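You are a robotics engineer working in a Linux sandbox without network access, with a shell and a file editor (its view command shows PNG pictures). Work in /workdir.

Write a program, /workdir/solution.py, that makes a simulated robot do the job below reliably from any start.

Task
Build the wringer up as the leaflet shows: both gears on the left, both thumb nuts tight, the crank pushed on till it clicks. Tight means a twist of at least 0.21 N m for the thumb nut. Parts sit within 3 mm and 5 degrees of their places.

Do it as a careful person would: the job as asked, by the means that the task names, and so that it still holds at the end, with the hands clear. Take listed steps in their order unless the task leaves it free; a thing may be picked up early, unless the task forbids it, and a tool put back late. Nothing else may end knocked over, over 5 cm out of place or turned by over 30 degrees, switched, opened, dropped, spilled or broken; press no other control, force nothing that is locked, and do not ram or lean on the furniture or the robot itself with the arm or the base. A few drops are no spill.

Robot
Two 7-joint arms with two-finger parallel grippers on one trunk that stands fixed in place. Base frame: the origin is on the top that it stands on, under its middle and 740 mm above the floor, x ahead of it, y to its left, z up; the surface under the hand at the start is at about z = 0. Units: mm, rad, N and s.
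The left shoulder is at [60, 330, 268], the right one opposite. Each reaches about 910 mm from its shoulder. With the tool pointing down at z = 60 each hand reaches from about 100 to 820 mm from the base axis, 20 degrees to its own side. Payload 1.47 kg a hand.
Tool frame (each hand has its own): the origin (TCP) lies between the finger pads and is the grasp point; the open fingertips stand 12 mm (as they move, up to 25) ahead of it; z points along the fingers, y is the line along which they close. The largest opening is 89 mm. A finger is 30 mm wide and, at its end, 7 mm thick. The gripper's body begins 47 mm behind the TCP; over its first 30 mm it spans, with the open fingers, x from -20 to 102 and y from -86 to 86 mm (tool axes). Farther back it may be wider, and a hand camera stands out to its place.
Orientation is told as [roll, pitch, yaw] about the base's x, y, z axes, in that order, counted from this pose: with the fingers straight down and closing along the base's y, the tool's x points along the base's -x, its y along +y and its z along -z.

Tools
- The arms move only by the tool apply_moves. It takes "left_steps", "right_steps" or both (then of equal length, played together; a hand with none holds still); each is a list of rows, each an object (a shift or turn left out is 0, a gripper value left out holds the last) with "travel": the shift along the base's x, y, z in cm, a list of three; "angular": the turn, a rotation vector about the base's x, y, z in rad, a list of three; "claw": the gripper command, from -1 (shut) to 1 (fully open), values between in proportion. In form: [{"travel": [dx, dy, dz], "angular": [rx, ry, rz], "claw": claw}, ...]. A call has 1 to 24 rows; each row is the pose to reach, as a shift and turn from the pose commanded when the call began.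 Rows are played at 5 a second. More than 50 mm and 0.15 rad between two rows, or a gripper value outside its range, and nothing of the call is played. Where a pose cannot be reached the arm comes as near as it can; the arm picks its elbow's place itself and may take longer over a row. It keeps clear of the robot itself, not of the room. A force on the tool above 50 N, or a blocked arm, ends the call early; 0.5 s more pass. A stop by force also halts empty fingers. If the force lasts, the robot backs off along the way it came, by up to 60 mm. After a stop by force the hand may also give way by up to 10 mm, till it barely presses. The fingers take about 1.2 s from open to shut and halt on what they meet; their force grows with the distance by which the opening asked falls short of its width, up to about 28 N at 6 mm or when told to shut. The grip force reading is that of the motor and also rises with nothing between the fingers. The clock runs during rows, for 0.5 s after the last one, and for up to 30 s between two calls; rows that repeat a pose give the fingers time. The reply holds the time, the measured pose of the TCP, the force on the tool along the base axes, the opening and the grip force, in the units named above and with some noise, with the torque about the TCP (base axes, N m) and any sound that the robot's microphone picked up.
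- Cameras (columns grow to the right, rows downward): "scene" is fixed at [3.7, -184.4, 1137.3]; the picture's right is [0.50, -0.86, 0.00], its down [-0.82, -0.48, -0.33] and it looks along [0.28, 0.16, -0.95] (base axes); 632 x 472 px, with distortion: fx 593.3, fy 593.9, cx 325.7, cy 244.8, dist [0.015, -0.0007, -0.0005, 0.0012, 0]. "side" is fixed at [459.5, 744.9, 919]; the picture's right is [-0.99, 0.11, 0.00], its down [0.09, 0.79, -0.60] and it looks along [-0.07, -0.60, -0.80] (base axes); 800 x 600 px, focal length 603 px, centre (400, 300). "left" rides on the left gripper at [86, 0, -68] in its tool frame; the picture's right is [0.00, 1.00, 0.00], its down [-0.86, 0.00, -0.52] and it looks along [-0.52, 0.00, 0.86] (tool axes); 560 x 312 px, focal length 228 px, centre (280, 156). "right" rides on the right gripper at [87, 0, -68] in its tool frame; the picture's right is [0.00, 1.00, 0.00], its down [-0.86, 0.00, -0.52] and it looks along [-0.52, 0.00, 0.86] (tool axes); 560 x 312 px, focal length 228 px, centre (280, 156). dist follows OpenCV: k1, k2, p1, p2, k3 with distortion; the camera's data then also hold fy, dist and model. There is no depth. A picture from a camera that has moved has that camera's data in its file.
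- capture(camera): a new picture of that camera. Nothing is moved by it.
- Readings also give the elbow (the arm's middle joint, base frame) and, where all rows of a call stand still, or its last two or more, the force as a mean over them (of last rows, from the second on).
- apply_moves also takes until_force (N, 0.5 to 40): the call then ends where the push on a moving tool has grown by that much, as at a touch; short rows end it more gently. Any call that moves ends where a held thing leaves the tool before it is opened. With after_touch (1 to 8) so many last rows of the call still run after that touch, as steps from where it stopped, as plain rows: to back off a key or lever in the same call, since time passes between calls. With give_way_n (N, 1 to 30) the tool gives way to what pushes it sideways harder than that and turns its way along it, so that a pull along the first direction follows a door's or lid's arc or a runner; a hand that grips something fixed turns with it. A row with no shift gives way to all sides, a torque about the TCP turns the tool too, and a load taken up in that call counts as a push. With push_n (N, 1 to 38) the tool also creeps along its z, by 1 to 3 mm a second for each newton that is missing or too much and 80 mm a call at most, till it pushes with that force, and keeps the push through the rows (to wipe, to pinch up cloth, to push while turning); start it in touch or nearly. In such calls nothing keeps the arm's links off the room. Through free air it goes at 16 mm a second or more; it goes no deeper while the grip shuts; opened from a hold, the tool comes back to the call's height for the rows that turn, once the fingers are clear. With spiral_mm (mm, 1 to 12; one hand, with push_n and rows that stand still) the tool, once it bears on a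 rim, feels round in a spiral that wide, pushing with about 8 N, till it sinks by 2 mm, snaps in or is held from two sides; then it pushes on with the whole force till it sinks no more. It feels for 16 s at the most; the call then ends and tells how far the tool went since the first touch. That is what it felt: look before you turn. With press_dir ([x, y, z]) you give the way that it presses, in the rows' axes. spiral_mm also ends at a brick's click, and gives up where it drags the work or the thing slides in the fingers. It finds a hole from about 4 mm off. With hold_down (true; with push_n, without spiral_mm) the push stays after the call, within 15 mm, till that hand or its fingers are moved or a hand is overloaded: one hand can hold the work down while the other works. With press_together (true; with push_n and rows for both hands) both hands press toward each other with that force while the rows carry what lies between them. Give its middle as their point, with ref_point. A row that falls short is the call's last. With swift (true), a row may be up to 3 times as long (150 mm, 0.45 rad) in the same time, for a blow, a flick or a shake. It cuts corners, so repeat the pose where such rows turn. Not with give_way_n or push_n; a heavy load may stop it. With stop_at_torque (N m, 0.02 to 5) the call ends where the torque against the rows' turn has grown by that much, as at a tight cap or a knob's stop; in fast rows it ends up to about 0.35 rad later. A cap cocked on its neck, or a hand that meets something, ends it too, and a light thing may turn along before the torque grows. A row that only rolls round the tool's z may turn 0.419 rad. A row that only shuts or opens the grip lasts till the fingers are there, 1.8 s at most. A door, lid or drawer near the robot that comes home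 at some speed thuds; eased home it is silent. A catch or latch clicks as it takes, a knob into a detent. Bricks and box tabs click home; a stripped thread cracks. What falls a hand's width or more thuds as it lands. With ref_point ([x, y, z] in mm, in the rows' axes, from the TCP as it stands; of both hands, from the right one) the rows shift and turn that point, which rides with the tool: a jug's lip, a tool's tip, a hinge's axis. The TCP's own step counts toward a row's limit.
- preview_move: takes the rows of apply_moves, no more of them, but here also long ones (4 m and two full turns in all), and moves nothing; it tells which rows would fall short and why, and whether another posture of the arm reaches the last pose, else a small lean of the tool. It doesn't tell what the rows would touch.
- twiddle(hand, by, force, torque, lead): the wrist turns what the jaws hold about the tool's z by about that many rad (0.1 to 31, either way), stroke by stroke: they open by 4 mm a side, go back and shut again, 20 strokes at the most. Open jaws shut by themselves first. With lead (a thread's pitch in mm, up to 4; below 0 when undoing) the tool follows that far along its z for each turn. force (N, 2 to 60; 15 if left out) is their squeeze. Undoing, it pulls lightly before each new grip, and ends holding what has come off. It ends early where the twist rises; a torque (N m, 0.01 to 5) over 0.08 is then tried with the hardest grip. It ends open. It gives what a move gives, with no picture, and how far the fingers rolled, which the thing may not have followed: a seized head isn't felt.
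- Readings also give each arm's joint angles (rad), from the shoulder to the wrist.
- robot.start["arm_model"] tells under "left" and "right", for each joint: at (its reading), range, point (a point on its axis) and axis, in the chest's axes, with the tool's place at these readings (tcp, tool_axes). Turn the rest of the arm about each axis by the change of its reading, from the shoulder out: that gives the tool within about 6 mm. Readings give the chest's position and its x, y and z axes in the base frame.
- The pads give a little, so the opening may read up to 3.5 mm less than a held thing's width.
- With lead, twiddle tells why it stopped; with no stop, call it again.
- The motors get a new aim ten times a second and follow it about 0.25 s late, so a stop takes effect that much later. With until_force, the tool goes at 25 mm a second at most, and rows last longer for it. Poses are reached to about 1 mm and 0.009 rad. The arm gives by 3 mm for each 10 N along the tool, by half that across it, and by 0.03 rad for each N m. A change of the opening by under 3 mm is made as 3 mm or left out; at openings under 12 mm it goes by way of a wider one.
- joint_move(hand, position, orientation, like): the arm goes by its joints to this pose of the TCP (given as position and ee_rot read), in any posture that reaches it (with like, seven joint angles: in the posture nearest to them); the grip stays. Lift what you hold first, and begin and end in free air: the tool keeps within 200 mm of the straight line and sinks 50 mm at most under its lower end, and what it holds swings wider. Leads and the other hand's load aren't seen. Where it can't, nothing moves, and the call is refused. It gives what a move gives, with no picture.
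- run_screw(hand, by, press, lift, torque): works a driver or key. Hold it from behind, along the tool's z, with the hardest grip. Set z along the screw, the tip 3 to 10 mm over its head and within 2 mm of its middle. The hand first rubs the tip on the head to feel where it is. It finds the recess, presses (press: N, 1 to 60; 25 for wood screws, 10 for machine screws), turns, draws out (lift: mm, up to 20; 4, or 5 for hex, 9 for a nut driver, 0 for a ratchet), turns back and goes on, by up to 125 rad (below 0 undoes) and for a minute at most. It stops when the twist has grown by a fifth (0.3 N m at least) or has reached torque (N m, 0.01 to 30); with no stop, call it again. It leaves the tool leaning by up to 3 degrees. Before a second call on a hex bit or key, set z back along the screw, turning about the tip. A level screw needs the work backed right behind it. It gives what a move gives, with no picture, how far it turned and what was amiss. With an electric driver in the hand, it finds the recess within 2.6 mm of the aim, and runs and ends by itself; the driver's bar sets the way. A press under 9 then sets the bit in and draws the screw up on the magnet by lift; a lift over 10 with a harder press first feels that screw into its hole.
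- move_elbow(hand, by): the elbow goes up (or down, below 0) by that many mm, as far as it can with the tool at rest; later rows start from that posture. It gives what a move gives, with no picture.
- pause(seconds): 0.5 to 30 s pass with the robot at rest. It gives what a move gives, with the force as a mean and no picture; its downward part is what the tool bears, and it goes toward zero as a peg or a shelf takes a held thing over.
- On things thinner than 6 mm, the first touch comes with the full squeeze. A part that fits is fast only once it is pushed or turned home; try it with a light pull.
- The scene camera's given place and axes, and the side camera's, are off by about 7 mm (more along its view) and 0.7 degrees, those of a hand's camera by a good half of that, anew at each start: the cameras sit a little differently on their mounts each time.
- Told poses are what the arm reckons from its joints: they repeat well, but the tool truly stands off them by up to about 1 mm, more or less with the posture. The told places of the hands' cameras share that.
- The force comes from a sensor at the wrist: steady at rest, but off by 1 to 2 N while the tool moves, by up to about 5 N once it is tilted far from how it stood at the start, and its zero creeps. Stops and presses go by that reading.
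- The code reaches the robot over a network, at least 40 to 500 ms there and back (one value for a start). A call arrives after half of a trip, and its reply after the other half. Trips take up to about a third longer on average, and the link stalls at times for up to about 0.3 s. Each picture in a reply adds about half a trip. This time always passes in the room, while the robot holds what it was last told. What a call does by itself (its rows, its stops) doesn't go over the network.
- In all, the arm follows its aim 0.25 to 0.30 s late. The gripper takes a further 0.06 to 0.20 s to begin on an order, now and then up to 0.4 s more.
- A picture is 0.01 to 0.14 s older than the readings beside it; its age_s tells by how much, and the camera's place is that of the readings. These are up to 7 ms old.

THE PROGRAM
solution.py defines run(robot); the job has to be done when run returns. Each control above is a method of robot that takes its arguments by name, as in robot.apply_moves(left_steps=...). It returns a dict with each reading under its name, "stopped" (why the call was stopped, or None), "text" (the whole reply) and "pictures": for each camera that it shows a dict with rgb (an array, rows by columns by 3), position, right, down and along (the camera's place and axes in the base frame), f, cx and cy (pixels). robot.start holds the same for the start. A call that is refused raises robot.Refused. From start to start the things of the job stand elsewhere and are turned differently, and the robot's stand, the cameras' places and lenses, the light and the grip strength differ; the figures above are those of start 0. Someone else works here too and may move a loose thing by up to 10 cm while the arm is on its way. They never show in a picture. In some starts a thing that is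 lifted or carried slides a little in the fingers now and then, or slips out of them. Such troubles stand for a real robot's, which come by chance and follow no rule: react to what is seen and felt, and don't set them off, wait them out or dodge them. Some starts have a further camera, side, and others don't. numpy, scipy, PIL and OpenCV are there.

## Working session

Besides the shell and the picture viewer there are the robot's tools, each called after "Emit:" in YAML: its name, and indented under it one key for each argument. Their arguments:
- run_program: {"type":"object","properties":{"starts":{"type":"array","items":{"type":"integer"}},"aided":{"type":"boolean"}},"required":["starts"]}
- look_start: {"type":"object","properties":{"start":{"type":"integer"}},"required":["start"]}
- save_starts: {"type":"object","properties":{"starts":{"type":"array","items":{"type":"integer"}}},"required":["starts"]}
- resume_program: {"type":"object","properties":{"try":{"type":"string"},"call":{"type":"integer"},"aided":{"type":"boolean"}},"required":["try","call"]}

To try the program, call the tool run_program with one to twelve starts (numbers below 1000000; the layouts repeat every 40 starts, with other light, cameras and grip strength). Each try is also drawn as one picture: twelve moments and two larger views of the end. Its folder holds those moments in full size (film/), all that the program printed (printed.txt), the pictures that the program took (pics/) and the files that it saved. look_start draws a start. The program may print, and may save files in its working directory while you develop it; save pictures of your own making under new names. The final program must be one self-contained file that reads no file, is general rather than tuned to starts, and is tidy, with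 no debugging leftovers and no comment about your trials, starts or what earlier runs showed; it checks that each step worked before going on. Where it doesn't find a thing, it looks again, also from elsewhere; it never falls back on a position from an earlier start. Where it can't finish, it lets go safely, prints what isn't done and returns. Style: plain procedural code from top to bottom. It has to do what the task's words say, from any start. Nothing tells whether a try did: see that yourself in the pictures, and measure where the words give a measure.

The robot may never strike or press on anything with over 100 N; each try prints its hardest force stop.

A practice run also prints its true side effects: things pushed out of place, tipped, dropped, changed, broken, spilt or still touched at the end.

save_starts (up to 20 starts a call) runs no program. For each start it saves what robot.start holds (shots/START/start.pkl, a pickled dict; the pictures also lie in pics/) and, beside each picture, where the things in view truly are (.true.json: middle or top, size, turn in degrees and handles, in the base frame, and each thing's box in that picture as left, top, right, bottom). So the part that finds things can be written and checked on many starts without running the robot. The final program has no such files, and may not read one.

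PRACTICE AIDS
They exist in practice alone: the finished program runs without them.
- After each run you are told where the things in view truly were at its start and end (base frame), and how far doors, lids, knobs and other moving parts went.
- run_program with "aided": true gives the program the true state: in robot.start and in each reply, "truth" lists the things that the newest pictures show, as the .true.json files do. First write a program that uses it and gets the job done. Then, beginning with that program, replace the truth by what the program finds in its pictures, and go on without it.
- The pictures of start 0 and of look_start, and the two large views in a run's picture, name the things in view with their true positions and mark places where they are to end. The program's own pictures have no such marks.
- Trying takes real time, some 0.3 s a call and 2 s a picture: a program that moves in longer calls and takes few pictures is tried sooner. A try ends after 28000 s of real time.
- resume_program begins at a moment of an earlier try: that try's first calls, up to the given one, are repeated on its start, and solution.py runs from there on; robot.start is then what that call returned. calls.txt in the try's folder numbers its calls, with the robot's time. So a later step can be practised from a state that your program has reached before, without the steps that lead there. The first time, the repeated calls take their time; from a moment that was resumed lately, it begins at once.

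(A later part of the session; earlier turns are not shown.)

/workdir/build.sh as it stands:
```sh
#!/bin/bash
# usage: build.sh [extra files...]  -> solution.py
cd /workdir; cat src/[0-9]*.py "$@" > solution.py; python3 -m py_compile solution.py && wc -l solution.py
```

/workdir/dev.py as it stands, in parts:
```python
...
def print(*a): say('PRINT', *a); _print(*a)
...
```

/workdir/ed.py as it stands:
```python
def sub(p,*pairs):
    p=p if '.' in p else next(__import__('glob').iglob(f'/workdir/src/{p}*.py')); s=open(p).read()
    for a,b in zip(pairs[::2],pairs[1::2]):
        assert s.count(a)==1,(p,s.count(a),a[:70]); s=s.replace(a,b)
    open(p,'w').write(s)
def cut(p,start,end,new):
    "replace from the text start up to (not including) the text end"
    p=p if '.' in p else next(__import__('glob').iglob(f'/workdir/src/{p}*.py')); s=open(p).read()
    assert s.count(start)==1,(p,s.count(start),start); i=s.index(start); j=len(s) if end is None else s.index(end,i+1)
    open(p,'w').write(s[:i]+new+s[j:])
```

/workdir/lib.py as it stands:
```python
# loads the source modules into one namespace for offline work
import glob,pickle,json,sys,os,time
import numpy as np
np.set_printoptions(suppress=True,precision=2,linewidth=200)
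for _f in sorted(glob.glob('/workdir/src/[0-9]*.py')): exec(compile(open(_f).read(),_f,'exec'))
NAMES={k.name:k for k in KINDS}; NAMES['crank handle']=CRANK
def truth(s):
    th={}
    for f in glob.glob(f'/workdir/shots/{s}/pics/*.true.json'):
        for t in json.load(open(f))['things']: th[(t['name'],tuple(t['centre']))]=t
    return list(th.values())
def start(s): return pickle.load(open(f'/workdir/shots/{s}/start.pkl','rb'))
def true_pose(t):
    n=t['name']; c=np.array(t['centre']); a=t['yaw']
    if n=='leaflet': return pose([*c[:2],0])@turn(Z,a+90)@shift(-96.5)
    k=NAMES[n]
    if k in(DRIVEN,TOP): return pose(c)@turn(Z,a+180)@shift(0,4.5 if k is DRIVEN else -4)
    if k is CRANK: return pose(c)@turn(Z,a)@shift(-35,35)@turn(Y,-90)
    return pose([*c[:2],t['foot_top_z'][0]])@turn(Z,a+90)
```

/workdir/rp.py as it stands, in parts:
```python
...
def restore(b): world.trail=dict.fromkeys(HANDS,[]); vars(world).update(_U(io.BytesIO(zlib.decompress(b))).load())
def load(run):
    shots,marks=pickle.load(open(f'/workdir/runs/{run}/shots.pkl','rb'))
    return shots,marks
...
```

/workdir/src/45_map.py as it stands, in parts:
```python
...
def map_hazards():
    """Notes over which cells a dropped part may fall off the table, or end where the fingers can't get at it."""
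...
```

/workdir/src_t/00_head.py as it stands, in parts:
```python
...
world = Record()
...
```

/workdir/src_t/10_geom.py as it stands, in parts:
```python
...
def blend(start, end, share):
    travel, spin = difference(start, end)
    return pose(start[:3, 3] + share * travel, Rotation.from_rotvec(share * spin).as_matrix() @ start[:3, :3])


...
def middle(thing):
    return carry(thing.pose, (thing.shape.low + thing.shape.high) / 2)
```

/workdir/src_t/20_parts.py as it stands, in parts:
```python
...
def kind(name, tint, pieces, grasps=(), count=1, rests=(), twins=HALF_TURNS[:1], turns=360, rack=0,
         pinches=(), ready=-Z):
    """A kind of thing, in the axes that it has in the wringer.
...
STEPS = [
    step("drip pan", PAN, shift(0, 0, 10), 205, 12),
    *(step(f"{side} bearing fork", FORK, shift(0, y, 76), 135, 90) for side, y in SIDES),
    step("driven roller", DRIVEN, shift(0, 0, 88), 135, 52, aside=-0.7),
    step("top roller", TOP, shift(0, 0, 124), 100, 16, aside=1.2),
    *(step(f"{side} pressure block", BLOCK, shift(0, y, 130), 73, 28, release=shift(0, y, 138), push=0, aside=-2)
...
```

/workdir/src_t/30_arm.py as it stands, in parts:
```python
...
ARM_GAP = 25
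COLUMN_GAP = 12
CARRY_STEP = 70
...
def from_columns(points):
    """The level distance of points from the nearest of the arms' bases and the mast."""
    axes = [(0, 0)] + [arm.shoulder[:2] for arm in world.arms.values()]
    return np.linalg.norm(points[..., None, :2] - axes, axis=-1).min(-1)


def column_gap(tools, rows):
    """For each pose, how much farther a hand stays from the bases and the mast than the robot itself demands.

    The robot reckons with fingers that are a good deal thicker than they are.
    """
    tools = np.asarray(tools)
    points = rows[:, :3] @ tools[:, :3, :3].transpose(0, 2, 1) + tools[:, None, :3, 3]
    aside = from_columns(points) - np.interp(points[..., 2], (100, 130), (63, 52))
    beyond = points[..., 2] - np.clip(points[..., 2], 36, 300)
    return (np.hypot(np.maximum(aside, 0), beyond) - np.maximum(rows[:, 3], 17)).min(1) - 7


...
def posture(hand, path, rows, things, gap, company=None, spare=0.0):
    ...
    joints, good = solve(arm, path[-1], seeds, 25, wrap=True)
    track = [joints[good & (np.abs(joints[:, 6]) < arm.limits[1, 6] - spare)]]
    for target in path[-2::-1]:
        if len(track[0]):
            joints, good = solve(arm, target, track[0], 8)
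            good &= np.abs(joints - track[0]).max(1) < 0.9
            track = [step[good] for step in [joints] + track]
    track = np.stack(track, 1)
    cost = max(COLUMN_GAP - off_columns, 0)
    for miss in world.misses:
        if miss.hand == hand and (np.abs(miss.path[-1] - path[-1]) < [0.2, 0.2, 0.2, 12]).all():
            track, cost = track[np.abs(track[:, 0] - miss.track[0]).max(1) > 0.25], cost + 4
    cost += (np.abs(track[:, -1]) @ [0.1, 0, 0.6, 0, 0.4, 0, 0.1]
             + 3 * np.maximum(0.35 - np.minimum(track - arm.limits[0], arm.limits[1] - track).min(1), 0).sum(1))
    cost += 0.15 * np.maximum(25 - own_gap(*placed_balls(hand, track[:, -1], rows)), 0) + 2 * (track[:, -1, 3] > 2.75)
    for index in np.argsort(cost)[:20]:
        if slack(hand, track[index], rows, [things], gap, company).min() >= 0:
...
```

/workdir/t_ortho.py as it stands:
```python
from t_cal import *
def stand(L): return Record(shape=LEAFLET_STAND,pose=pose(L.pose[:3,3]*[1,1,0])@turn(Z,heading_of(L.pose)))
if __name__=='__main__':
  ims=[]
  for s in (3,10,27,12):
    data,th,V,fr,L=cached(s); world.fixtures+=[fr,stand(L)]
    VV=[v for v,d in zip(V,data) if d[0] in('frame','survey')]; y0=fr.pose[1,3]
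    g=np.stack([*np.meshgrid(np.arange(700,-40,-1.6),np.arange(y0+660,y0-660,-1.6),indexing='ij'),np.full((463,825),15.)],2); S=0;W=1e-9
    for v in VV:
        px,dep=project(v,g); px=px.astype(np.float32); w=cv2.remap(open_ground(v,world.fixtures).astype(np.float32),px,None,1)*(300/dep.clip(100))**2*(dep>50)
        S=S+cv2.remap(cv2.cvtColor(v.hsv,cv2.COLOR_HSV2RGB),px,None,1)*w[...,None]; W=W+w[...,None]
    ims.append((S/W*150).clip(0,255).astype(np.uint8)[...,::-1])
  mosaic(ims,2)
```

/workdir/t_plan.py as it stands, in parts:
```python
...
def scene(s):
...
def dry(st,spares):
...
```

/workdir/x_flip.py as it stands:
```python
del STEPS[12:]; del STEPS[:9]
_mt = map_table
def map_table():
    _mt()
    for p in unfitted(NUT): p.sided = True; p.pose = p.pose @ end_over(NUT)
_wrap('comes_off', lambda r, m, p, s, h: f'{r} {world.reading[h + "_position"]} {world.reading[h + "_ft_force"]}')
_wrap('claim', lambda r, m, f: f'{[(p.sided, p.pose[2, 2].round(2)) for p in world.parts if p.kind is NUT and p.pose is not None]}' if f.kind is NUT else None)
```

```bash
cd /workdir && cat > e.py <<'EOF'
from ed import *
sub('30','COLUMN_GAP = 12','COLUMN_GAP = 6','    cost = max(COLUMN_GAP - off_columns, 0)','    cost = 2 * max(COLUMN_GAP - off_columns, 0)')
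EOF
PYTHONPATH=. python3 e.py; python3 t_plan.py 9 13 20 24 10 > o1.txt & python3 t_plan.py 27 29 30 34 22 > o2.txt; wait; cat o1.txt o2.txt > plan_new.txt;  python3 - <<'EOF'
import re
o={l.split()[0]:l for l in open('plan_old.txt')}
for l in open('plan_new.txt'):
    k=l.split()[0]
    f=lambda s:re.sub(r':\d+s','',s.split(']',1)[1].replace(' g','_g')).split()[:-1]
    g=lambda s:re.sub(r'\(g-?\d+\)|_g-?\d+','',s)
    a,b=f(o[k]),f(l)
    print(k,[(i,x,y) for i,(x,y) in enumerate(zip(a,b)) if g(x)!=g(y)])
EOF
```

```text
9 []
13 [(10, 'l5.5(g8)', 'l2.9(g5)'), (11, 'Rl[0.8_g16]20/20>l0.4', 'Rl[0.6_g9]12/12>l0.4')]
20 [(6, 'Rl[1.6_g17]20/20>l0.6', 'Rl[1.7_g8]20/20>l0.6'), (8, 'l5.5(g8)', 'Rl[18.1_g-1]27/27>r0.5'), (11, 'l0.5', 'l0.4(g8)')]
24 []
10 [(8, 'Rr[2.7_g12]52/52>l0.5', 'Rr[3.6_g8]27/27>l0.5')]
27 [(8, 'Rl[7.8_g6]27/27>l0.5', 'XRl[14.6_g1]16/16>l0.5')]
29 [(1, 'l2.5(g11)', 'Rl[0.5_g99]20/20>l0.5'), (2, 'Rl[0.5_g99]20/20>r0.4', 'Rl[1.2_g20]0/0>l0.6'), (5, 'l0.6(g13)', 'l1.8(g10)')]
30 [(1, 'r6.1(g13)', 'r5.8(g7)'), (6, 'Rl[1.2_g12]27/27>r0.7', 'Rr[4.7_g5]27/27>r0.5')]
34 [(6, 'l1.0', 'l0.8'), (11, 'Rr[2.7_g14]52/52>l0.3', 'Rr[14.6_g1]62/62>l0.3')]
22 [(11, 'l0.8(g13)', 'l0.9(g8)')]
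```

```bash
cd /workdir && cat > t_x.py <<'EOF'
from t_plan import *
import inspect as I
for s in (20,27,34,29,30,10):
    scene(s)
    for p in world.parts:
        if p.sure and from_columns(middle(p))<135: print(s,p.kind.name,middle(p).round(),from_columns(middle(p)).round())
EOF
python3 t_x.py; for l in 20 27 34; do for f in runs/0[34]*_start*/log.txt; do s=${f#*start}; s=${s%/*}; if [ $((s%40)) = $l ]; then echo $f; grep "PRINT\|pick_up pressure spring\|pick_up thumb" $f | cut -c1-150; fi; done; done
```

```text
20 pressure block [  85. -224.   11.] 109.0
20 pressure spring [ 83. -32.   9.] 89.0
27 pressure block [ 167. -295.   11.] 112.0
27 pressure block [ 190. -354.   11.] 132.0
27 pressure spring [  69. -247.    9.] 83.0
34 thumb nut [  79. -215.    7.] 117.0
34 thumb nut [ 122. -399.    7.] 93.0
30 bearing fork [95. 56. 25.] 110.0
30 bearing fork [  35. -215.   25.] 118.0
30 pressure block [ 97. -41.  11.] 105.0
30 thumb nut [ 141. -247.    7.] 116.0
10 pressure spring [  67. -427.    9.] 97.0
runs/030_start140/log.txt
[480 1046] pick_up pressure spring right sup 0.94 moved [0.2 0.8 0.1] width 16.7 cost 0.3 lean 0 cpu 1.6
[519 1138] pick_up pressure spring left sup 0.93 moved [0.9 1.  0.1] width 16.5 cost 2.6 lean 20 cpu 1.2
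[600 1355] pick_up thumb nut left sup 0.91 moved [ 0.5 -0.4  0. ] width 26.7 cost 0.1 lean 0 cpu 1.3
[645 1583] PRINT right thumb nut: the thumb nut does not lie as it was seen
[671 1641] pick_up thumb nut left sup 0.72 moved [ 0.2 -0.4  0. ] width 26.7 cost 0.3 lean 0 cpu 0.4
[855 2188] PRINT crank: the crank left the right hand
runs/030_start147/log.txt
[472 1118] pick_up pressure spring right sup 0.96 moved [-0.1  0.1  0.1] width 15.6 cost 0.2 lean 0 cpu 0.8
[512 1245] pick_up pressure spring left sup 0.86 moved [-1.1  1.3  0. ] width 16.4 cost 4.1 lean 27 cpu 1.0
[540 1315] pick_up pressure spring left sup 0.94 moved [0.4 0.4 0.1] width 16.4 cost 0.2 lean 0 cpu 0.4
[619 1514] pick_up thumb nut left sup 0.83 moved [ 0.6 -0.   0. ] width 28.1 cost 0.1 lean 0 cpu 1.3
[666 1760] pick_up thumb nut left sup 0.87 moved [0.8 0.3 0. ] width 28.1 cost 0.1 lean 0 cpu 4.5
[749 2100] PRINT far feed board: the feed board left the left hand
runs/040_start227/log.txt
[457 935] pick_up pressure spring right sup 0.96 moved [2.1 0.  0. ] width 15.6 cost 0.2 lean 0 cpu 1.0
[497 1034] pick_up pressure spring left sup 0.86 moved [-0.1  1.9  0. ] width 16.3 cost 4.2 lean 27 cpu 1.0
[525 1094] pick_up pressure spring left sup 0.94 moved [ 0.8 -0.1  0. ] width 15.6 cost 0.2 lean 0 cpu 0.5
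[617 1258] pick_up thumb nut left sup 0.88 moved [ 0.7 -0.2  0. ] width 28.1 cost 0.1 lean 0 cpu 1.1
[664 1485] pick_up thumb nut left sup 0.88 moved [ 0.7 -0.2  0. ] width 28.1 cost 0.1 lean 0 cpu 1.3
runs/030_start154/log.txt
[417 1034] pick_up pressure spring right sup 0.95 moved [-0.   0.4  0. ] width 16.5 cost 0.1 lean 0 cpu 0.4
[476 1178] pick_up pressure spring left sup 0.85 moved [-0.  -0.3  0. ] width 16.5 cost 0.2 lean 0 cpu 1.5
[557 1414] pick_up thumb nut left sup 0.95 moved [1.1 0.2 0. ] width 27.2 cost 1.0 lean 20 cpu 10.5
[583 1471] pick_up thumb nut left sup 0.79 moved [-0.6 -0.1  0. ] width 27.5 cost 0.2 lean 0 cpu 0.4
[634 1737] pick_up thumb nut right sup 0.81 moved [0.4 0.7 0. ] width 27.2 cost 3.2 lean 62 cpu 1.7
[667 1813] pick_up thumb nut left sup 0.80 moved [ 0.2 -0.5  0. ] width 26.8 cost 0.2 lean 0 cpu 0.3
runs/040_start234/log.txt
[393 714] PRINT right pressure block: the pressure block left the left hand
[449 806] pick_up pressure spring right sup 0.95 moved [ 0.4 -0.   0.1] width 16.5 cost 0.1 lean 0 cpu 0.6
[455 816] PRINT left spring: the pressure spring left the right hand
[575 1099] pick_up pressure spring left sup 0.84 moved [ 0.8 -1.9  0. ] width 16.5 cost 0.2 lean 0 cpu 0.5
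[599 1135] PRINT right spring: no way was found to bring the right spring to its place
[626 1218] PRINT right spring: no way was found to bring the right spring to its place
[698 1397] PRINT right spring: no way was found to bring the right spring to its place
[709 1446] PRINT right spring: no way was found to bring the right spring to its place
[720 1490] PRINT right spring: no way was found to bring the right spring to its place
[736 1547] PRINT right spring: no way was found to bring the right spring to its place
[747 1598] PRINT right spring: no way was found to bring the right spring to its place
[763 1653] PRINT right spring: no way was found to bring the right spring to its place
[774 1703] PRINT right spring: no way was found to bring the right spring to its place
[790 1756] PRINT right spring: no way was found to bring the right spring to its place
[947 2169] PRINT right spring: the pressure spring was not found
[947 2169] PRINT Giving up: the right spring could not be fitted. Not done: right spring, top bar, left thumb nut, right thumb nut, near feed board, f
```

```bash
cd /workdir && cat > t_x.py <<'EOF'
from rp import *
# real picks that went well: the least gaps by ball
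import re
def parts_gap(tools,rows):
    tools=np.asarray(tools)
    points = rows[:, :3] @ tools[:, :3, :3].transpose(0, 2, 1) + tools[:, None, :3, 3]
    aside = from_columns(points) - np.interp(points[..., 2], (100, 130), (63, 52))
    beyond = points[..., 2] - np.clip(points[..., 2], 36, 300)
    return np.hypot(np.maximum(aside, 0), beyond)-7, points
for f in sorted(glob.glob('runs/0[34]*/shots.pkl')):
    run=f.split('/')[1]
    if not int(run.split('start')[1])%40 in (20,27,34,30,10,29,13,16,21,38,12,3): continue
    try: shots,marks=load(run)
    except Exception: continue
    seen=set()
    for m in marks:
        if m[0] not in('measure_grip','look_closely'): continue
        restore(m[2])
        for p in world.parts:
            h=getattr(p,'home',None)
            if h is None or (key:=tuple(h.path[-1][:3,3].round())) in seen: continue
            seen.add(key)
            path=[blend(a,b,s) for a,b in itertools.pairwise(h.path) for s in (0,.25,.5,.75,1)]
            g,pts=parts_gap(path,h.rows); new=g-np.maximum(h.rows[:,3],17)
            if new.min()<4:
                i,j=np.unravel_index(new.argmin(),new.shape)
                print(run,p.kind.name,h.hand,'new',new.min().round(1),'old',(g-h.rows[:,3]).min().round(1),'ball',h.rows[j].round(),'at',pts[i,j].round(),'dist',from_columns(pts[i,j]).round(),flush=True)
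EOF
timeout 500 python3 t_x.py
```

```text
040_start229 bearing fork left new 2.2 old 11.2 ball [  0.  64. -49.   8.] at [ 101. -255.  110.] dist 85.0
```

```bash
cd /workdir && cat > t_x.py <<'EOF'
from rp import *
from t_plan import dry
import t_plan
def parts_gap(tools,rows):
    tools=np.asarray(tools)
    points = rows[:, :3] @ tools[:, :3, :3].transpose(0, 2, 1) + tools[:, None, :3, 3]
    aside = from_columns(points) - np.interp(points[..., 2], (100, 130), (63, 52))
    beyond = points[..., 2] - np.clip(points[..., 2], 36, 300)
    return np.hypot(np.maximum(aside, 0), beyond)-7, points
for run,si in (('040_start227',8),('030_start147',8),('030_start140',8),('030_start154',11)):
    f=sorted(glob.glob(f'runs/{run}/ck_{si:02d}_*'))[0]; g=sorted(glob.glob(f'runs/{run}/ck_{si+1:02d}_*'))[0]
    shots,marks=load(run); n=int(f.split('_')[-1][:-4])
    world.reading=[s for s in shots if s[0]<=n][-1][3]
    for m in marks:
        if m[0] in('measure_grip','look_closely') and m[1]>n:
            restore(m[2]); p=[p for p in world.parts if p.kind is STEPS[si].kind and not p.fitted][0]; h=getattr(p,'home',None)
            if h is None: continue
            path=[blend(a,b,s) for a,b in itertools.pairwise(h.path) for s in (0,.25,.5,.75,1)]
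            gg,pts=parts_gap(path,h.rows); new=gg-np.maximum(h.rows[:,3],17); i,j=np.unravel_index(new.argmin(),new.shape)
            print(run,p.kind.name,h.hand,h.lie[:3,3].round(),'new',new.min().round(1),'old',(gg-h.rows[:,3]).min().round(1),'ball',h.rows[j].round(),'at',pts[i,j].round(),'dist',from_columns(pts[i,j]).round(),flush=True); break
    restore(open(f,'rb').read()); map_hazards()
    for p in world.parts: p.sided=False; p.taken=getattr(p,'taken',None)
    st=STEPS[si]; sp=[p for p in world.parts if p.kind is st.kind and not p.fitted]
    print(run,middle(sp[0]).round(),dry(st,sp)[1],flush=True)
EOF
timeout 550 python3 t_x.py
```

```text
040_start227 pressure spring left [177. -82.   0.] new 70.9 old 72.9 ball [ -47.    5. -110.   15.] at [133. -63. 230.] dist 147.0
040_start227 [  68. -247.    9.] XRl[28.5 g-3]25/25>l0.5:63sTraceback (most recent call last):
  File "/workdir/t_x.py", line 12, in <module>
    shots,marks=load(run); n=int(f.split('_')[-1][:-4])
                ~~~~^^^^^
  File "/workdir/rp.py", line 9, in load
    shots,marks=pickle.load(open(f'/workdir/runs/{run}/shots.pkl','rb'))
                            ~~~~^^^^^^^^^^^^^^^^^^^^^^^^^^^^^^^^^^^^^^^
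FileNotFoundError: [Errno 2] No such file or directory: '/workdir/runs/030_start147/shots.pkl'
```

```bash
cd /workdir && cat > t_x.py <<'EOF'
from rp import *
def parts_gap(tools,rows):
    tools=np.asarray(tools)
    points = rows[:, :3] @ tools[:, :3, :3].transpose(0, 2, 1) + tools[:, None, :3, 3]
    aside = from_columns(points) - np.interp(points[..., 2], (100, 130), (63, 52))
    beyond = points[..., 2] - np.clip(points[..., 2], 36, 300)
    return np.hypot(np.maximum(aside, 0), beyond)-7, points
for f in sorted(glob.glob('runs/0*/shots.pkl')):
    run=f.split('/')[1]
    try: shots,marks=load(run)
    except Exception: continue
    seen=set()
    for m in marks:
        if m[0] not in('measure_grip','look_closely'): continue
        try: restore(m[2])
        except Exception: break
        for p in world.parts:
            h=getattr(p,'home',None)
            if h is None or (key:=tuple(h.path[-1][:3,3].round())) in seen: continue
            seen.add(key)
            path=[blend(a,b,s) for a,b in itertools.pairwise(h.path) for s in (0,.25,.5,.75,1)]
            g,pts=parts_gap(path,h.rows); new=g-np.maximum(h.rows[:,3],17)
            if new.min()<6:
                i,j=np.unravel_index(new.argmin(),new.shape)
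                print(run,p.kind.name,h.hand,h.lie[:3,3].round(),'new',new.min().round(1),'old',(g-h.rows[:,3]).min().round(1),'ball',h.rows[j].round(),'at',pts[i,j].round(),'dist',from_columns(pts[i,j]).round(),flush=True)
EOF
ls runs/*/shots.pkl | wc -l; timeout 550 python3 t_x.py;  sed -n '/===== right spring/,/do_step/p' runs/040_start227/log.txt | cut -c1-250 | head -30
```

```text
48
013_start0 pressure block left [132. -25.   0.] new 2.3 old 12.7 ball [ 15.  46. -53.   6.] at [89. -1. 99.] dist 89.0
013_start0 thumb nut left [ 129. -205.    0.] new 5.2 old 14.2 ball [  0.  66. -50.   8.] at [  72. -238.  100.] dist 92.0
040_start224 bearing fork right [137.   6.   0.] new 5.6 old 14.6 ball [  0. -64. -49.   8.] at [ 78.  42. 110.] dist 89.0
040_start229 bearing fork left [  85. -187.    0.] new 2.2 old 11.2 ball [  0.  64. -49.   8.] at [ 101. -255.  110.] dist 85.0
040_start229 pressure block left [ 177. -226.    0.] new 4.7 old 13.7 ball [  0.  64. -49.   8.] at [ 130. -271.   95.] dist 92.0
040_start233 thumb nut left [ 199. -324.    0.] new 4.1 old 13.1 ball [  0.  66. -50.   8.] at [ 142. -291.  100.] dist 91.0
043_start240 pressure block left [132. -26.   0.] new 2.5 old 13.0 ball [-15. -46. -53.   6.] at [89. -2. 99.] dist 89.0
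043_start240 thumb nut left [ 131. -206.    0.] new 4.1 old 13.1 ball [  0.  66. -50.   8.] at [  74. -240.  100.] dist 91.0
043_start254 pressure spring left [ 188. -291.    0.] new 5.4 old 16.4 ball [-15.  46. -53.   6.] at [ 152. -323.  100.] dist 92.0
043_start257 thumb nut left [ 210. -362.    0.] new 3.1 old 12.1 ball [  0.  66. -50.   8.] at [ 144. -362.  100.] dist 90.0
[482 981] ===== right spring
[482 981] plan_relay True cpu 17.3
[492 1024] examine 0.86 [-0.5 -0.2 -0. ] cpu 0.0
[497 1034] pick_up pressure spring left sup 0.86 moved [-0.1  1.9  0. ] width 16.3 cost 4.2 lean 27 cpu 1.0
[503 1045]    apply_moves left [166.8, -93.2, 30.6] [0.4, -0.1, -0.1] 16.3 | stopped in row 7 (left hand): the force on the tool changed by as much as was asked; the commanded pose now lies on the row's line, as far along as the tool got
[510 1060] identify 1 views at [175.4 -84.5   0. ]: pressure spring 0.93 [176.5 -81.8   9.1] up [ 0. -0.  1.] cpu 0.2
[513 1068] identify 2 views at [175.4 -84.5   0. ]: pressure spring 0.97 [176.1 -81.9   9. ] up [ 0. -0.  1.] cpu 0.4
[513 1068] put_down pressure spring at [166.1 -93.2  31.3] cpu 2.8
[520 1085] examine 0.94 [ 0.3 -0.1  0. ] cpu 0.0
[525 1094] pick_up pressure spring left sup 0.94 moved [ 0.8 -0.1  0. ] width 15.6 cost 0.2 lean 0 cpu 0.5
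[531 1115] post_watcher ['right', 'left'] cam [213. -28. 247.] cpu 7.5
[534 1116] measure_grip 2 sup 0.80 change [-0.6 -0.2  0.5 -0.   0.1 -0. ] at [  -0.4 -109.7  212.7    0.1   -0.3 -179.9]  cpu 0.5
[539 1123] measure_grip 2 sup 0.62 change [ 0.2 -0.6  0.1  0.  -0.1  0. ] at [  -1.  -109.4  164.    -0.2    0.4 -179.9]  cpu 1.3
[541 1126]    apply_moves left [289.4, -10.4, 186.7] [0.7, -0.3, 1.0] 15.6 | stopped in row 5 (left hand): the force on the tool changed by as much as was asked; the commanded pose now lies on the row's line, as far along as the tool got
[545 1131] measure_grip 2 sup 0.68 change [ 0.   0.3  0.1 -0.  -0.   0. ] at [  -1.2 -110.8  163.7   -0.1    0.2 -179.9]  cpu 1.2
[547 1134]    apply_moves left [288.9, -10.5, 186.6] [0.4, -0.2, 0.3] 15.6 | stopped in row 5 (left hand): the force on the tool changed by as much as was asked; the commanded pose now lies on the row's line, as far along as the tool got
[551 1139] measure_grip 2 sup 0.65 change [-0.6 -0.1 -0.4 -0.   0.   0. ] at [  -1.3 -109.9  163.8   -0.4   -0.   179.8]  cpu 1.5
[554 1143]    apply_moves left [289.1, -10.1, 177.0] [0.3, -0.2, 0.8] 15.6 | stopped in row 5 (left hand): the force on the tool changed by as much as was asked; the commanded pose now lies on the row's line, as far along as the tool got
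[554 1146] insert at [   0.  -110.   142.3    0.4   -0.   179.8] F [0.3, -0.2, 0.8] cpu 4.1
[560 1152] inspect [-0.7  0.2  0.5  0.6  2.   0. ] sup 0.72  cpu 0.6
[560 1152] do_step ok cpu 41.0
```

```bash
cd /workdir && sed -i "s/if m\[0\] not in('measure_grip','look_closely')/if m[0] not in('pick_up',)/" t_x.py && timeout 550 python3 t_x.py
```

```text
013_start0 pressure block left [132. -25.   0.] new 2.3 old 12.7 ball [ 15.  46. -53.   6.] at [89. -1. 99.] dist 89.0
013_start0 thumb nut left [ 129. -205.    0.] new 5.2 old 14.2 ball [  0.  66. -50.   8.] at [  72. -238.  100.] dist 92.0
013_start10 pressure spring right [  67. -427.    0.] new -13.3 old -0.0 ball [-12. -20.  21.   4.] at [  78. -402.   36.] dist 74.0
028_start67 pressure spring left [  69. -245.    0.] new -3.9 old 9.4 ball [-12. -20.  21.   4.] at [  49. -248.   30.] dist 82.0
040_start224 bearing fork right [137.   6.   0.] new 5.6 old 14.6 ball [  0. -64. -49.   8.] at [ 78.  42. 110.] dist 89.0
040_start227 pressure spring left [  68. -245.    0.] new -4.3 old 8.9 ball [-12. -20.  21.   4.] at [  48. -249.   30.] dist 82.0
040_start229 bearing fork left [  85. -187.    0.] new 2.2 old 11.2 ball [  0.  64. -49.   8.] at [ 101. -255.  110.] dist 85.0
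040_start229 pressure block left [ 177. -226.    0.] new 4.7 old 13.7 ball [  0.  64. -49.   8.] at [ 130. -271.   95.] dist 92.0
040_start230 bearing fork right [94. 55.  0.] new 5.6 old 18.9 ball [-12.  30.  19.   4.] at [90. 22. 45.] dist 93.0
040_start230 pressure block left [ 97. -40.   0.] new -3.3 old 10.0 ball [-12.  30.  19.   4.] at [ 67. -47.  27.] dist 82.0
040_start230 thumb nut left [ 141. -245.    0.] new 2.3 old 15.6 ball [-12.  25.  20.   4.] at [ 126. -271.   31.] dist 89.0
040_start233 thumb nut left [ 199. -324.    0.] new 4.1 old 13.1 ball [  0.  66. -50.   8.] at [ 142. -291.  100.] dist 91.0
040_start233 thumb nut right [ 121. -419.    0.] new -0.2 old 13.1 ball [12. 25. 20.  4.] at [ 121. -391.   29.] dist 86.0
043_start240 pressure block left [132. -26.   0.] new 2.5 old 13.0 ball [-15. -46. -53.   6.] at [89. -2. 99.] dist 89.0
043_start240 thumb nut left [ 131. -206.    0.] new 4.1 old 13.1 ball [  0.  66. -50.   8.] at [  74. -240.  100.] dist 91.0
043_start240 thumb nut left [ 172. -294.    0.] new 2.6 old 15.8 ball [-12.  25.  20.   4.] at [ 147. -309.   31.] dist 89.0
043_start250 pressure spring right [  68. -427.    0.] new -0.1 old 13.1 ball [ 12. -20.  21.   4.] at [  48. -416.   41.] dist 87.0
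043_start252 thumb nut left [ 117. -247.    0.] new -1.0 old 12.3 ball [-12. -25.  20.   4.] at [  87. -249.   31.] dist 85.0
043_start253 thumb nut left [  78. -206.    0.] new 1.0 old 12.0 ball [-15. -46. -53.   6.] at [  46. -243.   96.] dist 88.0
043_start253 thumb nut right [ 166. -367.    0.] new -1.2 old 12.0 ball [ 12. -25.  20.   4.] at [ 136. -367.   29.] dist 85.0
043_start254 pressure spring left [ 188. -291.    0.] new 5.4 old 16.4 ball [-15.  46. -53.   6.] at [ 152. -323.  100.] dist 92.0
043_start256 pressure block right [ 142. -396.    0.] new -0.9 old 12.4 ball [ 12. -23.  20.   4.] at [ 114. -397.   41.] dist 86.0
043_start257 thumb nut left [ 210. -362.    0.] new 3.1 old 12.1 ball [  0.  66. -50.   8.] at [ 144. -362.  100.] dist 90.0
```

```bash
cd /workdir && cat > e.py <<'EOF'
from ed import *
sub('30','COLUMN_GAP = 6','COLUMN_GAP = 9','    cost = 2 * max(COLUMN_GAP - off_columns, 0)','    cost = max(COLUMN_GAP - off_columns, 0)','np.maximum(rows[:, 3], 17)','np.maximum(rows[:, 3], 11)')
EOF
PYTHONPATH=. python3 e.py; python3 t_plan.py 9 13 20 24 10 > o1.txt & python3 t_plan.py 27 29 30 34 22 > o2.txt; wait; cat o1.txt o2.txt > plan_new.txt;  python3 - <<'EOF'
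import re
o={l.split()[0]:l for l in open('plan_old.txt')}
for l in open('plan_new.txt'):
    k=l.split()[0]
    f=lambda s:re.sub(r':\d+s','',s.split(']',1)[1].replace(' g','_g')).split()[:-1]
    g=lambda s:re.sub(r'\(g-?\d+\)|_g-?\d+','',s)
    a,b=f(o[k]),f(l)
    print(k,[(i,x,y) for i,(x,y) in enumerate(zip(a,b)) if g(x)!=g(y)])
EOF
./build.sh dev.py x_flip.py
```

```text
9 []
13 [(10, 'l5.5(g8)', 'l2.5(g8)'), (11, 'Rl[0.8_g16]20/20>l0.4', 'Rl[1.4_g8]20/20>l0.4')]
20 [(8, 'l5.5(g8)', 'Rl[5.1_g5]27/27>r0.5')]
24 []
10 [(8, 'Rr[2.7_g12]52/52>l0.5', 'Rr[3.4_g8]62/62>l0.5')]
27 [(8, 'Rl[7.8_g6]27/27>l0.5', 'Rl[10.9_g1]27/27>l0.5')]
29 []
30 [(6, 'Rl[1.2_g12]27/27>r0.7', 'Rr[2.8_g8]27/27>r0.5')]
34 [(6, 'l1.0', 'l0.8'), (11, 'Rr[2.7_g14]52/52>l0.3', 'Rr[4.2_g7]62/62>l0.3')]
22 [(11, 'l0.8(g13)', 'l0.9(g10)')]
2487 solution.py
```

Emit:
run_program:
  starts: [248,253,244,247,227,234]

```text
start 248: the program ran to its end; ended at 1055 s after 578 calls; force stops 0; side effects: none; picture: runs/047_start248/film.png
truly, at the start (base frame, mm): drip pan middle [293.0, -436.0, 10.0], turned -22.0 degrees; bearing fork middle [171.0, -670.0, 25.0], turned -71.0 degrees; bearing fork middle [106.0, -208.0, 25.0], turned -61.0 degrees; driven roller middle [249.0, 61.0, 30.0], turned -180.0 degrees; top roller middle [323.0, 69.0, 30.0], turned -180.0 degrees; pressure block middle [218.0, -550.0, 11.0], turned 20.0 degrees; pressure block middle [146.0, -555.0, 11.0], turned -52.0 degrees; pressure spring middle [421.0, -449.0, 9.0], turned 27.0 degrees; pressure spring middle [478.0, -299.0, 9.0], turned 54.0 degrees; top bar middle [535.0, -587.0, 17.0], turned -92.0 degrees; feed board middle [405.0, 41.0, 16.0], turned -83.0 degrees; feed board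 middle [482.0, 75.0, 16.0], turned -90.0 degrees; thumb nut middle [280.0, -579.0, 7.0], turned -119.0 degrees; thumb nut middle [333.0, -682.0, 7.0], turned 14.0 degrees; crank handle middle [588.0, 127.0, 12.0], turned 35.0 degrees; leaflet middle [647.0, -216.0, 133.0], turned -90.0 degrees
truly, at the end (base frame, mm): drip pan middle [237.0, -458.0, 10.0], turned -22.0 degrees; bearing fork middle [171.0, -670.0, 25.0], turned -71.0 degrees; bearing fork middle [106.0, -208.0, 25.0], turned -61.0 degrees; driven roller middle [249.0, 61.0, 30.0], turned -180.0 degrees; top roller middle [323.0, 69.0, 30.0], turned -180.0 degrees; pressure block middle [218.0, -550.0, 11.0], turned 20.0 degrees; pressure block middle [146.0, -555.0, 11.0], turned -52.0 degrees; pressure spring middle [421.0, -449.0, 9.0], turned 27.0 degrees; pressure spring middle [478.0, -299.0, 9.0], turned 54.0 degrees; top bar middle [341.0, -250.0, 166.0], turned -90.0 degrees; feed board middle [405.0, 41.0, 16.0], turned -83.0 degrees; feed board middle [482.0, 75.0, 16.0], turned -90.0 degrees; thumb nut middle [279.0, -544.0, 13.0], turned -90.0 degrees; thumb nut middle [333.0, -682.0, 7.0], turned 14.0 degrees; crank handle middle [588.0, 127.0, 12.0], turned 35.0 degrees; cream spout middle [449.0, 621.0, 24.0], turned -20.0 degrees
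left thumb nut: no clear way for the right arm
left thumb nut: the thumb nut does not lie as it was seen
left thumb nut: the thumb nut does not lie as it was seen
left thumb nut: the thumb nut does not lie as it was seen
left thumb nut: the thumb nut does not lie as it was seen
left thumb nut: the thumb nut does not lie as it was seen
left thumb nut: the thumb nut does not lie as it was seen
left thumb nut: the thumb nut does not lie as it was seen
left thumb nut: the thumb nut does not lie as it was seen
left thumb nut: the thumb nut does not lie as it was seen
left thumb nut: the thumb nut does not lie as it was seen
left thumb nut: the thumb nut does not lie as it was seen
left thumb nut: the thumb nut does not lie as it was seen
left thumb nut: the thumb nut does not lie as it was seen
left thumb nut: the thumb nut does not lie as it was seen
left thumb nut: the thumb nut does not lie as it was seen
Giving up: the left thumb nut could not be fitted. Not done: left thumb nut, right thumb nut.

start 253: the program ran to its end; ended at 1739 s after 796 calls; force stops 0; side effects: none; picture: runs/047_start253/film.png
truly, at the start (base frame, mm): drip pan middle [359.0, -241.0, 10.0], turned -91.0 degrees; bearing fork middle [122.0, 35.0, 25.0], turned -61.0 degrees; bearing fork middle [230.0, -240.0, 25.0], turned -41.0 degrees; driven roller middle [199.0, 411.0, 30.0], turned -180.0 degrees; top roller middle [273.0, 419.0, 30.0], turned -180.0 degrees; pressure block middle [191.0, -173.0, 11.0], turned 134.0 degrees; pressure block middle [257.0, -83.0, 11.0], turned -30.0 degrees; pressure spring middle [193.0, 89.0, 9.0], turned -162.0 degrees; pressure spring middle [129.0, -106.0, 9.0], turned -89.0 degrees; top bar middle [478.0, -235.0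, 17.0], turned -89.0 degrees; feed board middle [343.0, 419.0, 16.0], turned -92.0 degrees; feed board middle [427.0, 424.0, 16.0], turned -88.0 degrees; thumb nut middle [78.0, -208.0, 7.0], turned -127.0 degrees; thumb nut middle [165.0, -368.0, 7.0], turned -162.0 degrees; crank handle middle [618.0, 401.0, 12.0], turned 26.0 degrees; leaflet middle [580.0, 117.0, 133.0], turned -90.0 degrees
truly, at the end (base frame, mm): drip pan middle [359.0, -241.0, 10.0], turned -91.0 degrees; bearing fork middle [122.0, 35.0, 25.0], turned -61.0 degrees; bearing fork middle [230.0, -240.0, 25.0], turned -41.0 degrees; driven roller middle [199.0, 411.0, 30.0], turned -180.0 degrees; top roller middle [273.0, 419.0, 30.0], turned -180.0 degrees; pressure block middle [191.0, -173.0, 11.0], turned 134.0 degrees; pressure block middle [257.0, -83.0, 11.0], turned -30.0 degrees; pressure spring middle [193.0, 89.0, 9.0], turned -162.0 degrees; pressure spring middle [129.0, -106.0, 9.0], turned -89.0 degrees; top bar middle [290.0, 100.0, 166.0], turned -90.0 degrees; feed board middle [343.0, 419.0, 16.0], turned -92.0 degrees; feed board middle [427.0, 424.0, 16.0], turned -88.0 degrees; thumb nut middle [310.0, 210.0, 178.0], turned 141.0 degrees; thumb nut middle [310.0, -10.0, 178.0], turned -96.0 degrees; crank handle middle [618.0, 401.0, 12.0], turned 26.0 degrees; milk hopper middle [395.0, 795.0, 34.0], turned -90.0 degrees
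left thumb nut: the left thumb nut is upside down
right thumb nut: the right thumb nut is upside down
right thumb nut: the right thumb nut is upside down
right thumb nut: the thumb nut left the right hand

start 244: the program ran to its end; ended at 1768 s after 656 calls; force stops 0; side effects: none; picture: runs/047_start244/film.png
truly, at the start (base frame, mm): drip pan middle [369.0, -536.0, 10.0], turned -89.0 degrees; bearing fork middle [194.0, -255.0, 25.0], turned -178.0 degrees; bearing fork middle [46.0, -634.0, 25.0], turned 109.0 degrees; driven roller middle [249.0, 61.0, 30.0], turned -180.0 degrees; top roller middle [323.0, 69.0, 30.0], turned -180.0 degrees; pressure block middle [334.0, -678.0, 11.0], turned -43.0 degrees; pressure block middle [252.0, -643.0, 11.0], turned -43.0 degrees; pressure spring middle [224.0, -409.0, 9.0], turned -146.0 degrees; pressure spring middle [459.0, -243.0, 9.0], turned -115.0 degrees; top bar middle [533.0, -590.0, 17.0], turned -90.0 degrees; feed board middle [388.0, 38.0, 16.0], turned -91.0 degrees; feed board middle [479.0, 67.0, 16.0], turned -90.0 degrees; thumb nut middle [160.0, -631.0, 7.0], turned 31.0 degrees; thumb nut middle [471.0, -583.0, 7.0], turned 23.0 degrees; crank handle middle [575.0, 136.0, 12.0], turned -5.0 degrees
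truly, at the end (base frame, mm): drip pan middle [368.0, -536.0, 10.0], turned -88.0 degrees; bearing fork middle [194.0, -255.0, 25.0], turned -178.0 degrees; bearing fork middle [46.0, -634.0, 25.0], turned 109.0 degrees; driven roller middle [249.0, 61.0, 30.0], turned -180.0 degrees; top roller middle [323.0, 69.0, 30.0], turned -180.0 degrees; pressure block middle [334.0, -678.0, 11.0], turned -43.0 degrees; pressure block middle [252.0, -643.0, 11.0], turned -43.0 degrees; pressure spring middle [224.0, -409.0, 9.0], turned -146.0 degrees; pressure spring middle [459.0, -243.0, 9.0], turned -115.0 degrees; top bar middle [341.0, -249.0, 166.0], turned -90.0 degrees; feed board middle [388.0, 38.0, 16.0], turned -91.0 degrees; feed board middle [479.0, 67.0, 16.0], turned -90.0 degrees; thumb nut middle [360.0, -360.0, 178.0], turned 47.0 degrees; thumb nut middle [360.0, -140.0, 178.0], turned 13.0 degrees; crank handle middle [575.0, 136.0, 12.0], turned -5.0 degrees; cream spout middle [448.0, 622.0, 24.0], turned -20.0 degrees
left thumb nut: the left thumb nut is upside down
right thumb nut: the right thumb nut is upside down

start 247: the program ran to its end; ended at 2167 s after 920 calls; force stops 0; side effects: none; picture: runs/047_start247/film.png
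truly, at the start (base frame, mm): drip pan middle [386.0, -272.0, 10.0], turned -95.0 degrees; bearing fork middle [180.0, -122.0, 25.0], turned 5.0 degrees; bearing fork middle [271.0, -361.0, 25.0], turned -78.0 degrees; driven roller middle [199.0, 311.0, 30.0], turned -180.0 degrees; top roller middle [273.0, 319.0, 30.0], turned -180.0 degrees; pressure block middle [264.0, -204.0, 11.0], turned -112.0 degrees; pressure block middle [174.0, -220.0, 11.0], turned 51.0 degrees; pressure spring middle [201.0, -383.0, 9.0], turned 20.0 degrees; pressure spring middle [163.0, 75.0, 9.0], turned -131.0 degrees; top bar middle [480.0, -335.0, 17.0], turned -90.0 degrees; feed board middle [347.0, 283.0, 16.0], turned -82.0 degrees; feed board middle [438.0, 325.0, 16.0], turned -89.0 degrees; thumb nut middle [239.0, -282.0, 7.0], turned 81.0 degrees; thumb nut middle [412.0, -403.0, 7.0], turned -106.0 degrees; crank handle middle [592.0, 323.0, 12.0], turned 14.0 degrees; leaflet middle [576.0, 29.0, 133.0], turned -90.0 degrees
truly, at the end (base frame, mm): drip pan middle [386.0, -274.0, 10.0], turned -95.0 degrees; bearing fork middle [180.0, -122.0, 25.0], turned 5.0 degrees; bearing fork middle [271.0, -361.0, 25.0], turned -78.0 degrees; driven roller middle [199.0, 311.0, 30.0], turned -180.0 degrees; top roller middle [273.0, 319.0, 30.0], turned -180.0 degrees; pressure block middle [264.0, -204.0, 11.0], turned -112.0 degrees; pressure block middle [174.0, -220.0, 11.0], turned 51.0 degrees; pressure spring middle [201.0, -383.0, 9.0], turned 20.0 degrees; pressure spring middle [163.0, 75.0, 9.0], turned -131.0 degrees; top bar middle [291.0, 1.0, 166.0], turned -90.0 degrees; feed board middle [347.0, 283.0, 16.0], turned -82.0 degrees; feed board middle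 [438.0, 325.0, 16.0], turned -89.0 degrees; thumb nut middle [310.0, 110.0, 178.0], turned 3.0 degrees; thumb nut middle [310.0, -110.0, 178.0], turned 128.0 degrees; crank handle middle [592.0, 323.0, 12.0], turned 14.0 degrees; milk hopper middle [395.0, 695.0, 34.0], turned -90.0 degrees
left thumb nut: the thumb nut was not caught
left thumb nut: the thumb nut does not lie as it was seen
left thumb nut: the thumb nut does not lie as it was seen
left thumb nut: the thumb nut does not lie as it was seen
left thumb nut: the thumb nut does not lie as it was seen
left thumb nut: the thumb nut does not lie as it was seen
left thumb nut: the thumb nut does not lie as it was seen
left thumb nut: the thumb nut does not lie as it was seen
left thumb nut: the thumb nut does not lie as it was seen
left thumb nut: the thumb nut does not lie as it was seen
left thumb nut: the thumb nut does not lie as it was seen
left thumb nut: the thumb nut does not lie as it was seen
left thumb nut: the thumb nut does not lie as it was seen
right thumb nut: the right thumb nut is upside down

start 227: the program ran to its end; ended at 2102 s after 640 calls; force stops 0; side effects: none; picture: runs/047_start227/film.png
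truly, at the start (base frame, mm): drip pan middle [282.0, -102.0, 10.0], turned -178.0 degrees; bearing fork middle [124.0, 194.0, 25.0], turned 63.0 degrees; bearing fork middle [306.0, -313.0, 25.0], turned -3.0 degrees; driven roller middle [199.0, 411.0, 30.0], turned -180.0 degrees; top roller middle [273.0, 419.0, 30.0], turned -180.0 degrees; pressure block middle [167.0, -295.0, 11.0], turned -152.0 degrees; pressure block middle [190.0, -354.0, 11.0], turned 145.0 degrees; pressure spring middle [184.0, 16.0, 9.0], turned -39.0 degrees; pressure spring middle [69.0, -247.0, 9.0], turned 123.0 degrees; top bar middle [480.0, -235.0, 17.0], turned -90.0 degrees; feed board middle [330.0, 422.0, 14.0], turned -90.0 degrees; feed board middle [442.0, 432.0, 16.0], turned -85.0 degrees; thumb nut middle [352.0, -185.0, 7.0], turned -3.0 degrees; thumb nut middle [263.0, -262.0, 7.0], turned 104.0 degrees; crank handle middle [559.0, 462.0, 12.0], turned -18.0 degrees; leaflet middle [602.0, 157.0, 133.0], turned -91.0 degrees
truly, at the end (base frame, mm): drip pan middle [282.0, -102.0, 10.0], turned -178.0 degrees; bearing fork middle [124.0, 194.0, 25.0], turned 63.0 degrees; bearing fork middle [306.0, -313.0, 25.0], turned -3.0 degrees; driven roller middle [199.0, 411.0, 30.0], turned -180.0 degrees; top roller middle [273.0, 419.0, 30.0], turned -180.0 degrees; pressure block middle [167.0, -295.0, 11.0], turned -152.0 degrees; pressure block middle [190.0, -354.0, 11.0], turned 145.0 degrees; pressure spring middle [184.0, 16.0, 9.0], turned -39.0 degrees; pressure spring middle [69.0, -247.0, 9.0], turned 123.0 degrees; top bar middle [290.0, 101.0, 166.0], turned -90.0 degrees; feed board middle [330.0, 422.0, 14.0], turned -90.0 degrees; feed board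 middle [442.0, 432.0, 16.0], turned -85.0 degrees; thumb nut middle [310.0, 210.0, 178.0], turned 1.0 degrees; thumb nut middle [310.0, -10.0, 178.0], turned 40.0 degrees; crank handle middle [559.0, 462.0, 12.0], turned -18.0 degrees; milk hopper middle [395.0, 795.0, 34.0], turned -90.0 degrees
left thumb nut: the left thumb nut is upside down
right thumb nut: the right thumb nut is upside down

start 234: the program ran to its end; ended at 1509 s after 596 calls; force stops 0; side effects: none; picture: runs/047_start234/film.png
truly, at the start (base frame, mm): drip pan middle [434.0, -217.0, 10.0], turned 93.0 degrees; bearing fork middle [499.0, 19.0, 25.0], turned -132.0 degrees; bearing fork middle [248.0, -292.0, 25.0], turned 117.0 degrees; driven roller middle [249.0, 361.0, 30.0], turned -180.0 degrees; top roller middle [323.0, 369.0, 30.0], turned -180.0 degrees; pressure block middle [332.0, -208.0, 11.0], turned -15.0 degrees; pressure block middle [170.0, -187.0, 11.0], turned 156.0 degrees; pressure spring middle [241.0, -114.0, 9.0], turned -122.0 degrees; pressure spring middle [593.0, -207.0, 9.0], turned -121.0 degrees; top bar middle [530.0, -285.0, 17.0], turned -90.0 degrees; feed board middle [402.0, 378.0, 16.0], turned -91.0 degrees; feed board middle [479.0, 383.0, 16.0], turned -88.0 degrees; thumb nut middle [79.0, -215.0, 7.0], turned -36.0 degrees; thumb nut middle [122.0, -399.0, 7.0], turned -15.0 degrees; crank handle middle [600.0, 405.0, 12.0], turned -17.0 degrees; leaflet middle [640.0, 92.0, 133.0], turned -90.0 degrees
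truly, at the end (base frame, mm): drip pan middle [434.0, -217.0, 10.0], turned 93.0 degrees; bearing fork middle [499.0, 19.0, 25.0], turned -132.0 degrees; bearing fork middle [248.0, -292.0, 25.0], turned 117.0 degrees; driven roller middle [249.0, 361.0, 30.0], turned -180.0 degrees; top roller middle [323.0, 369.0, 30.0], turned -180.0 degrees; pressure block middle [332.0, -208.0, 11.0], turned -15.0 degrees; pressure block middle [170.0, -187.0, 11.0], turned 156.0 degrees; pressure spring middle [241.0, -114.0, 9.0], turned -122.0 degrees; pressure spring middle [593.0, -207.0, 9.0], turned -121.0 degrees; top bar middle [340.0, 51.0, 166.0], turned -90.0 degrees; feed board middle [402.0, 378.0, 16.0], turned -91.0 degrees; feed board middle [479.0, 383.0, 16.0], turned -88.0 degrees; thumb nut middle [360.0, 160.0, 178.0], turned 98.0 degrees; thumb nut middle [360.0, -60.0, 178.0], turned -73.0 degrees; crank handle middle [600.0, 405.0, 12.0], turned -17.0 degrees; milk hopper middle [445.0, 745.0, 34.0], turned -90.0 degrees
left thumb nut: the left thumb nut is upside down
left thumb nut: the thumb nut left the right hand
right thumb nut: the thumb nut left the right hand
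```

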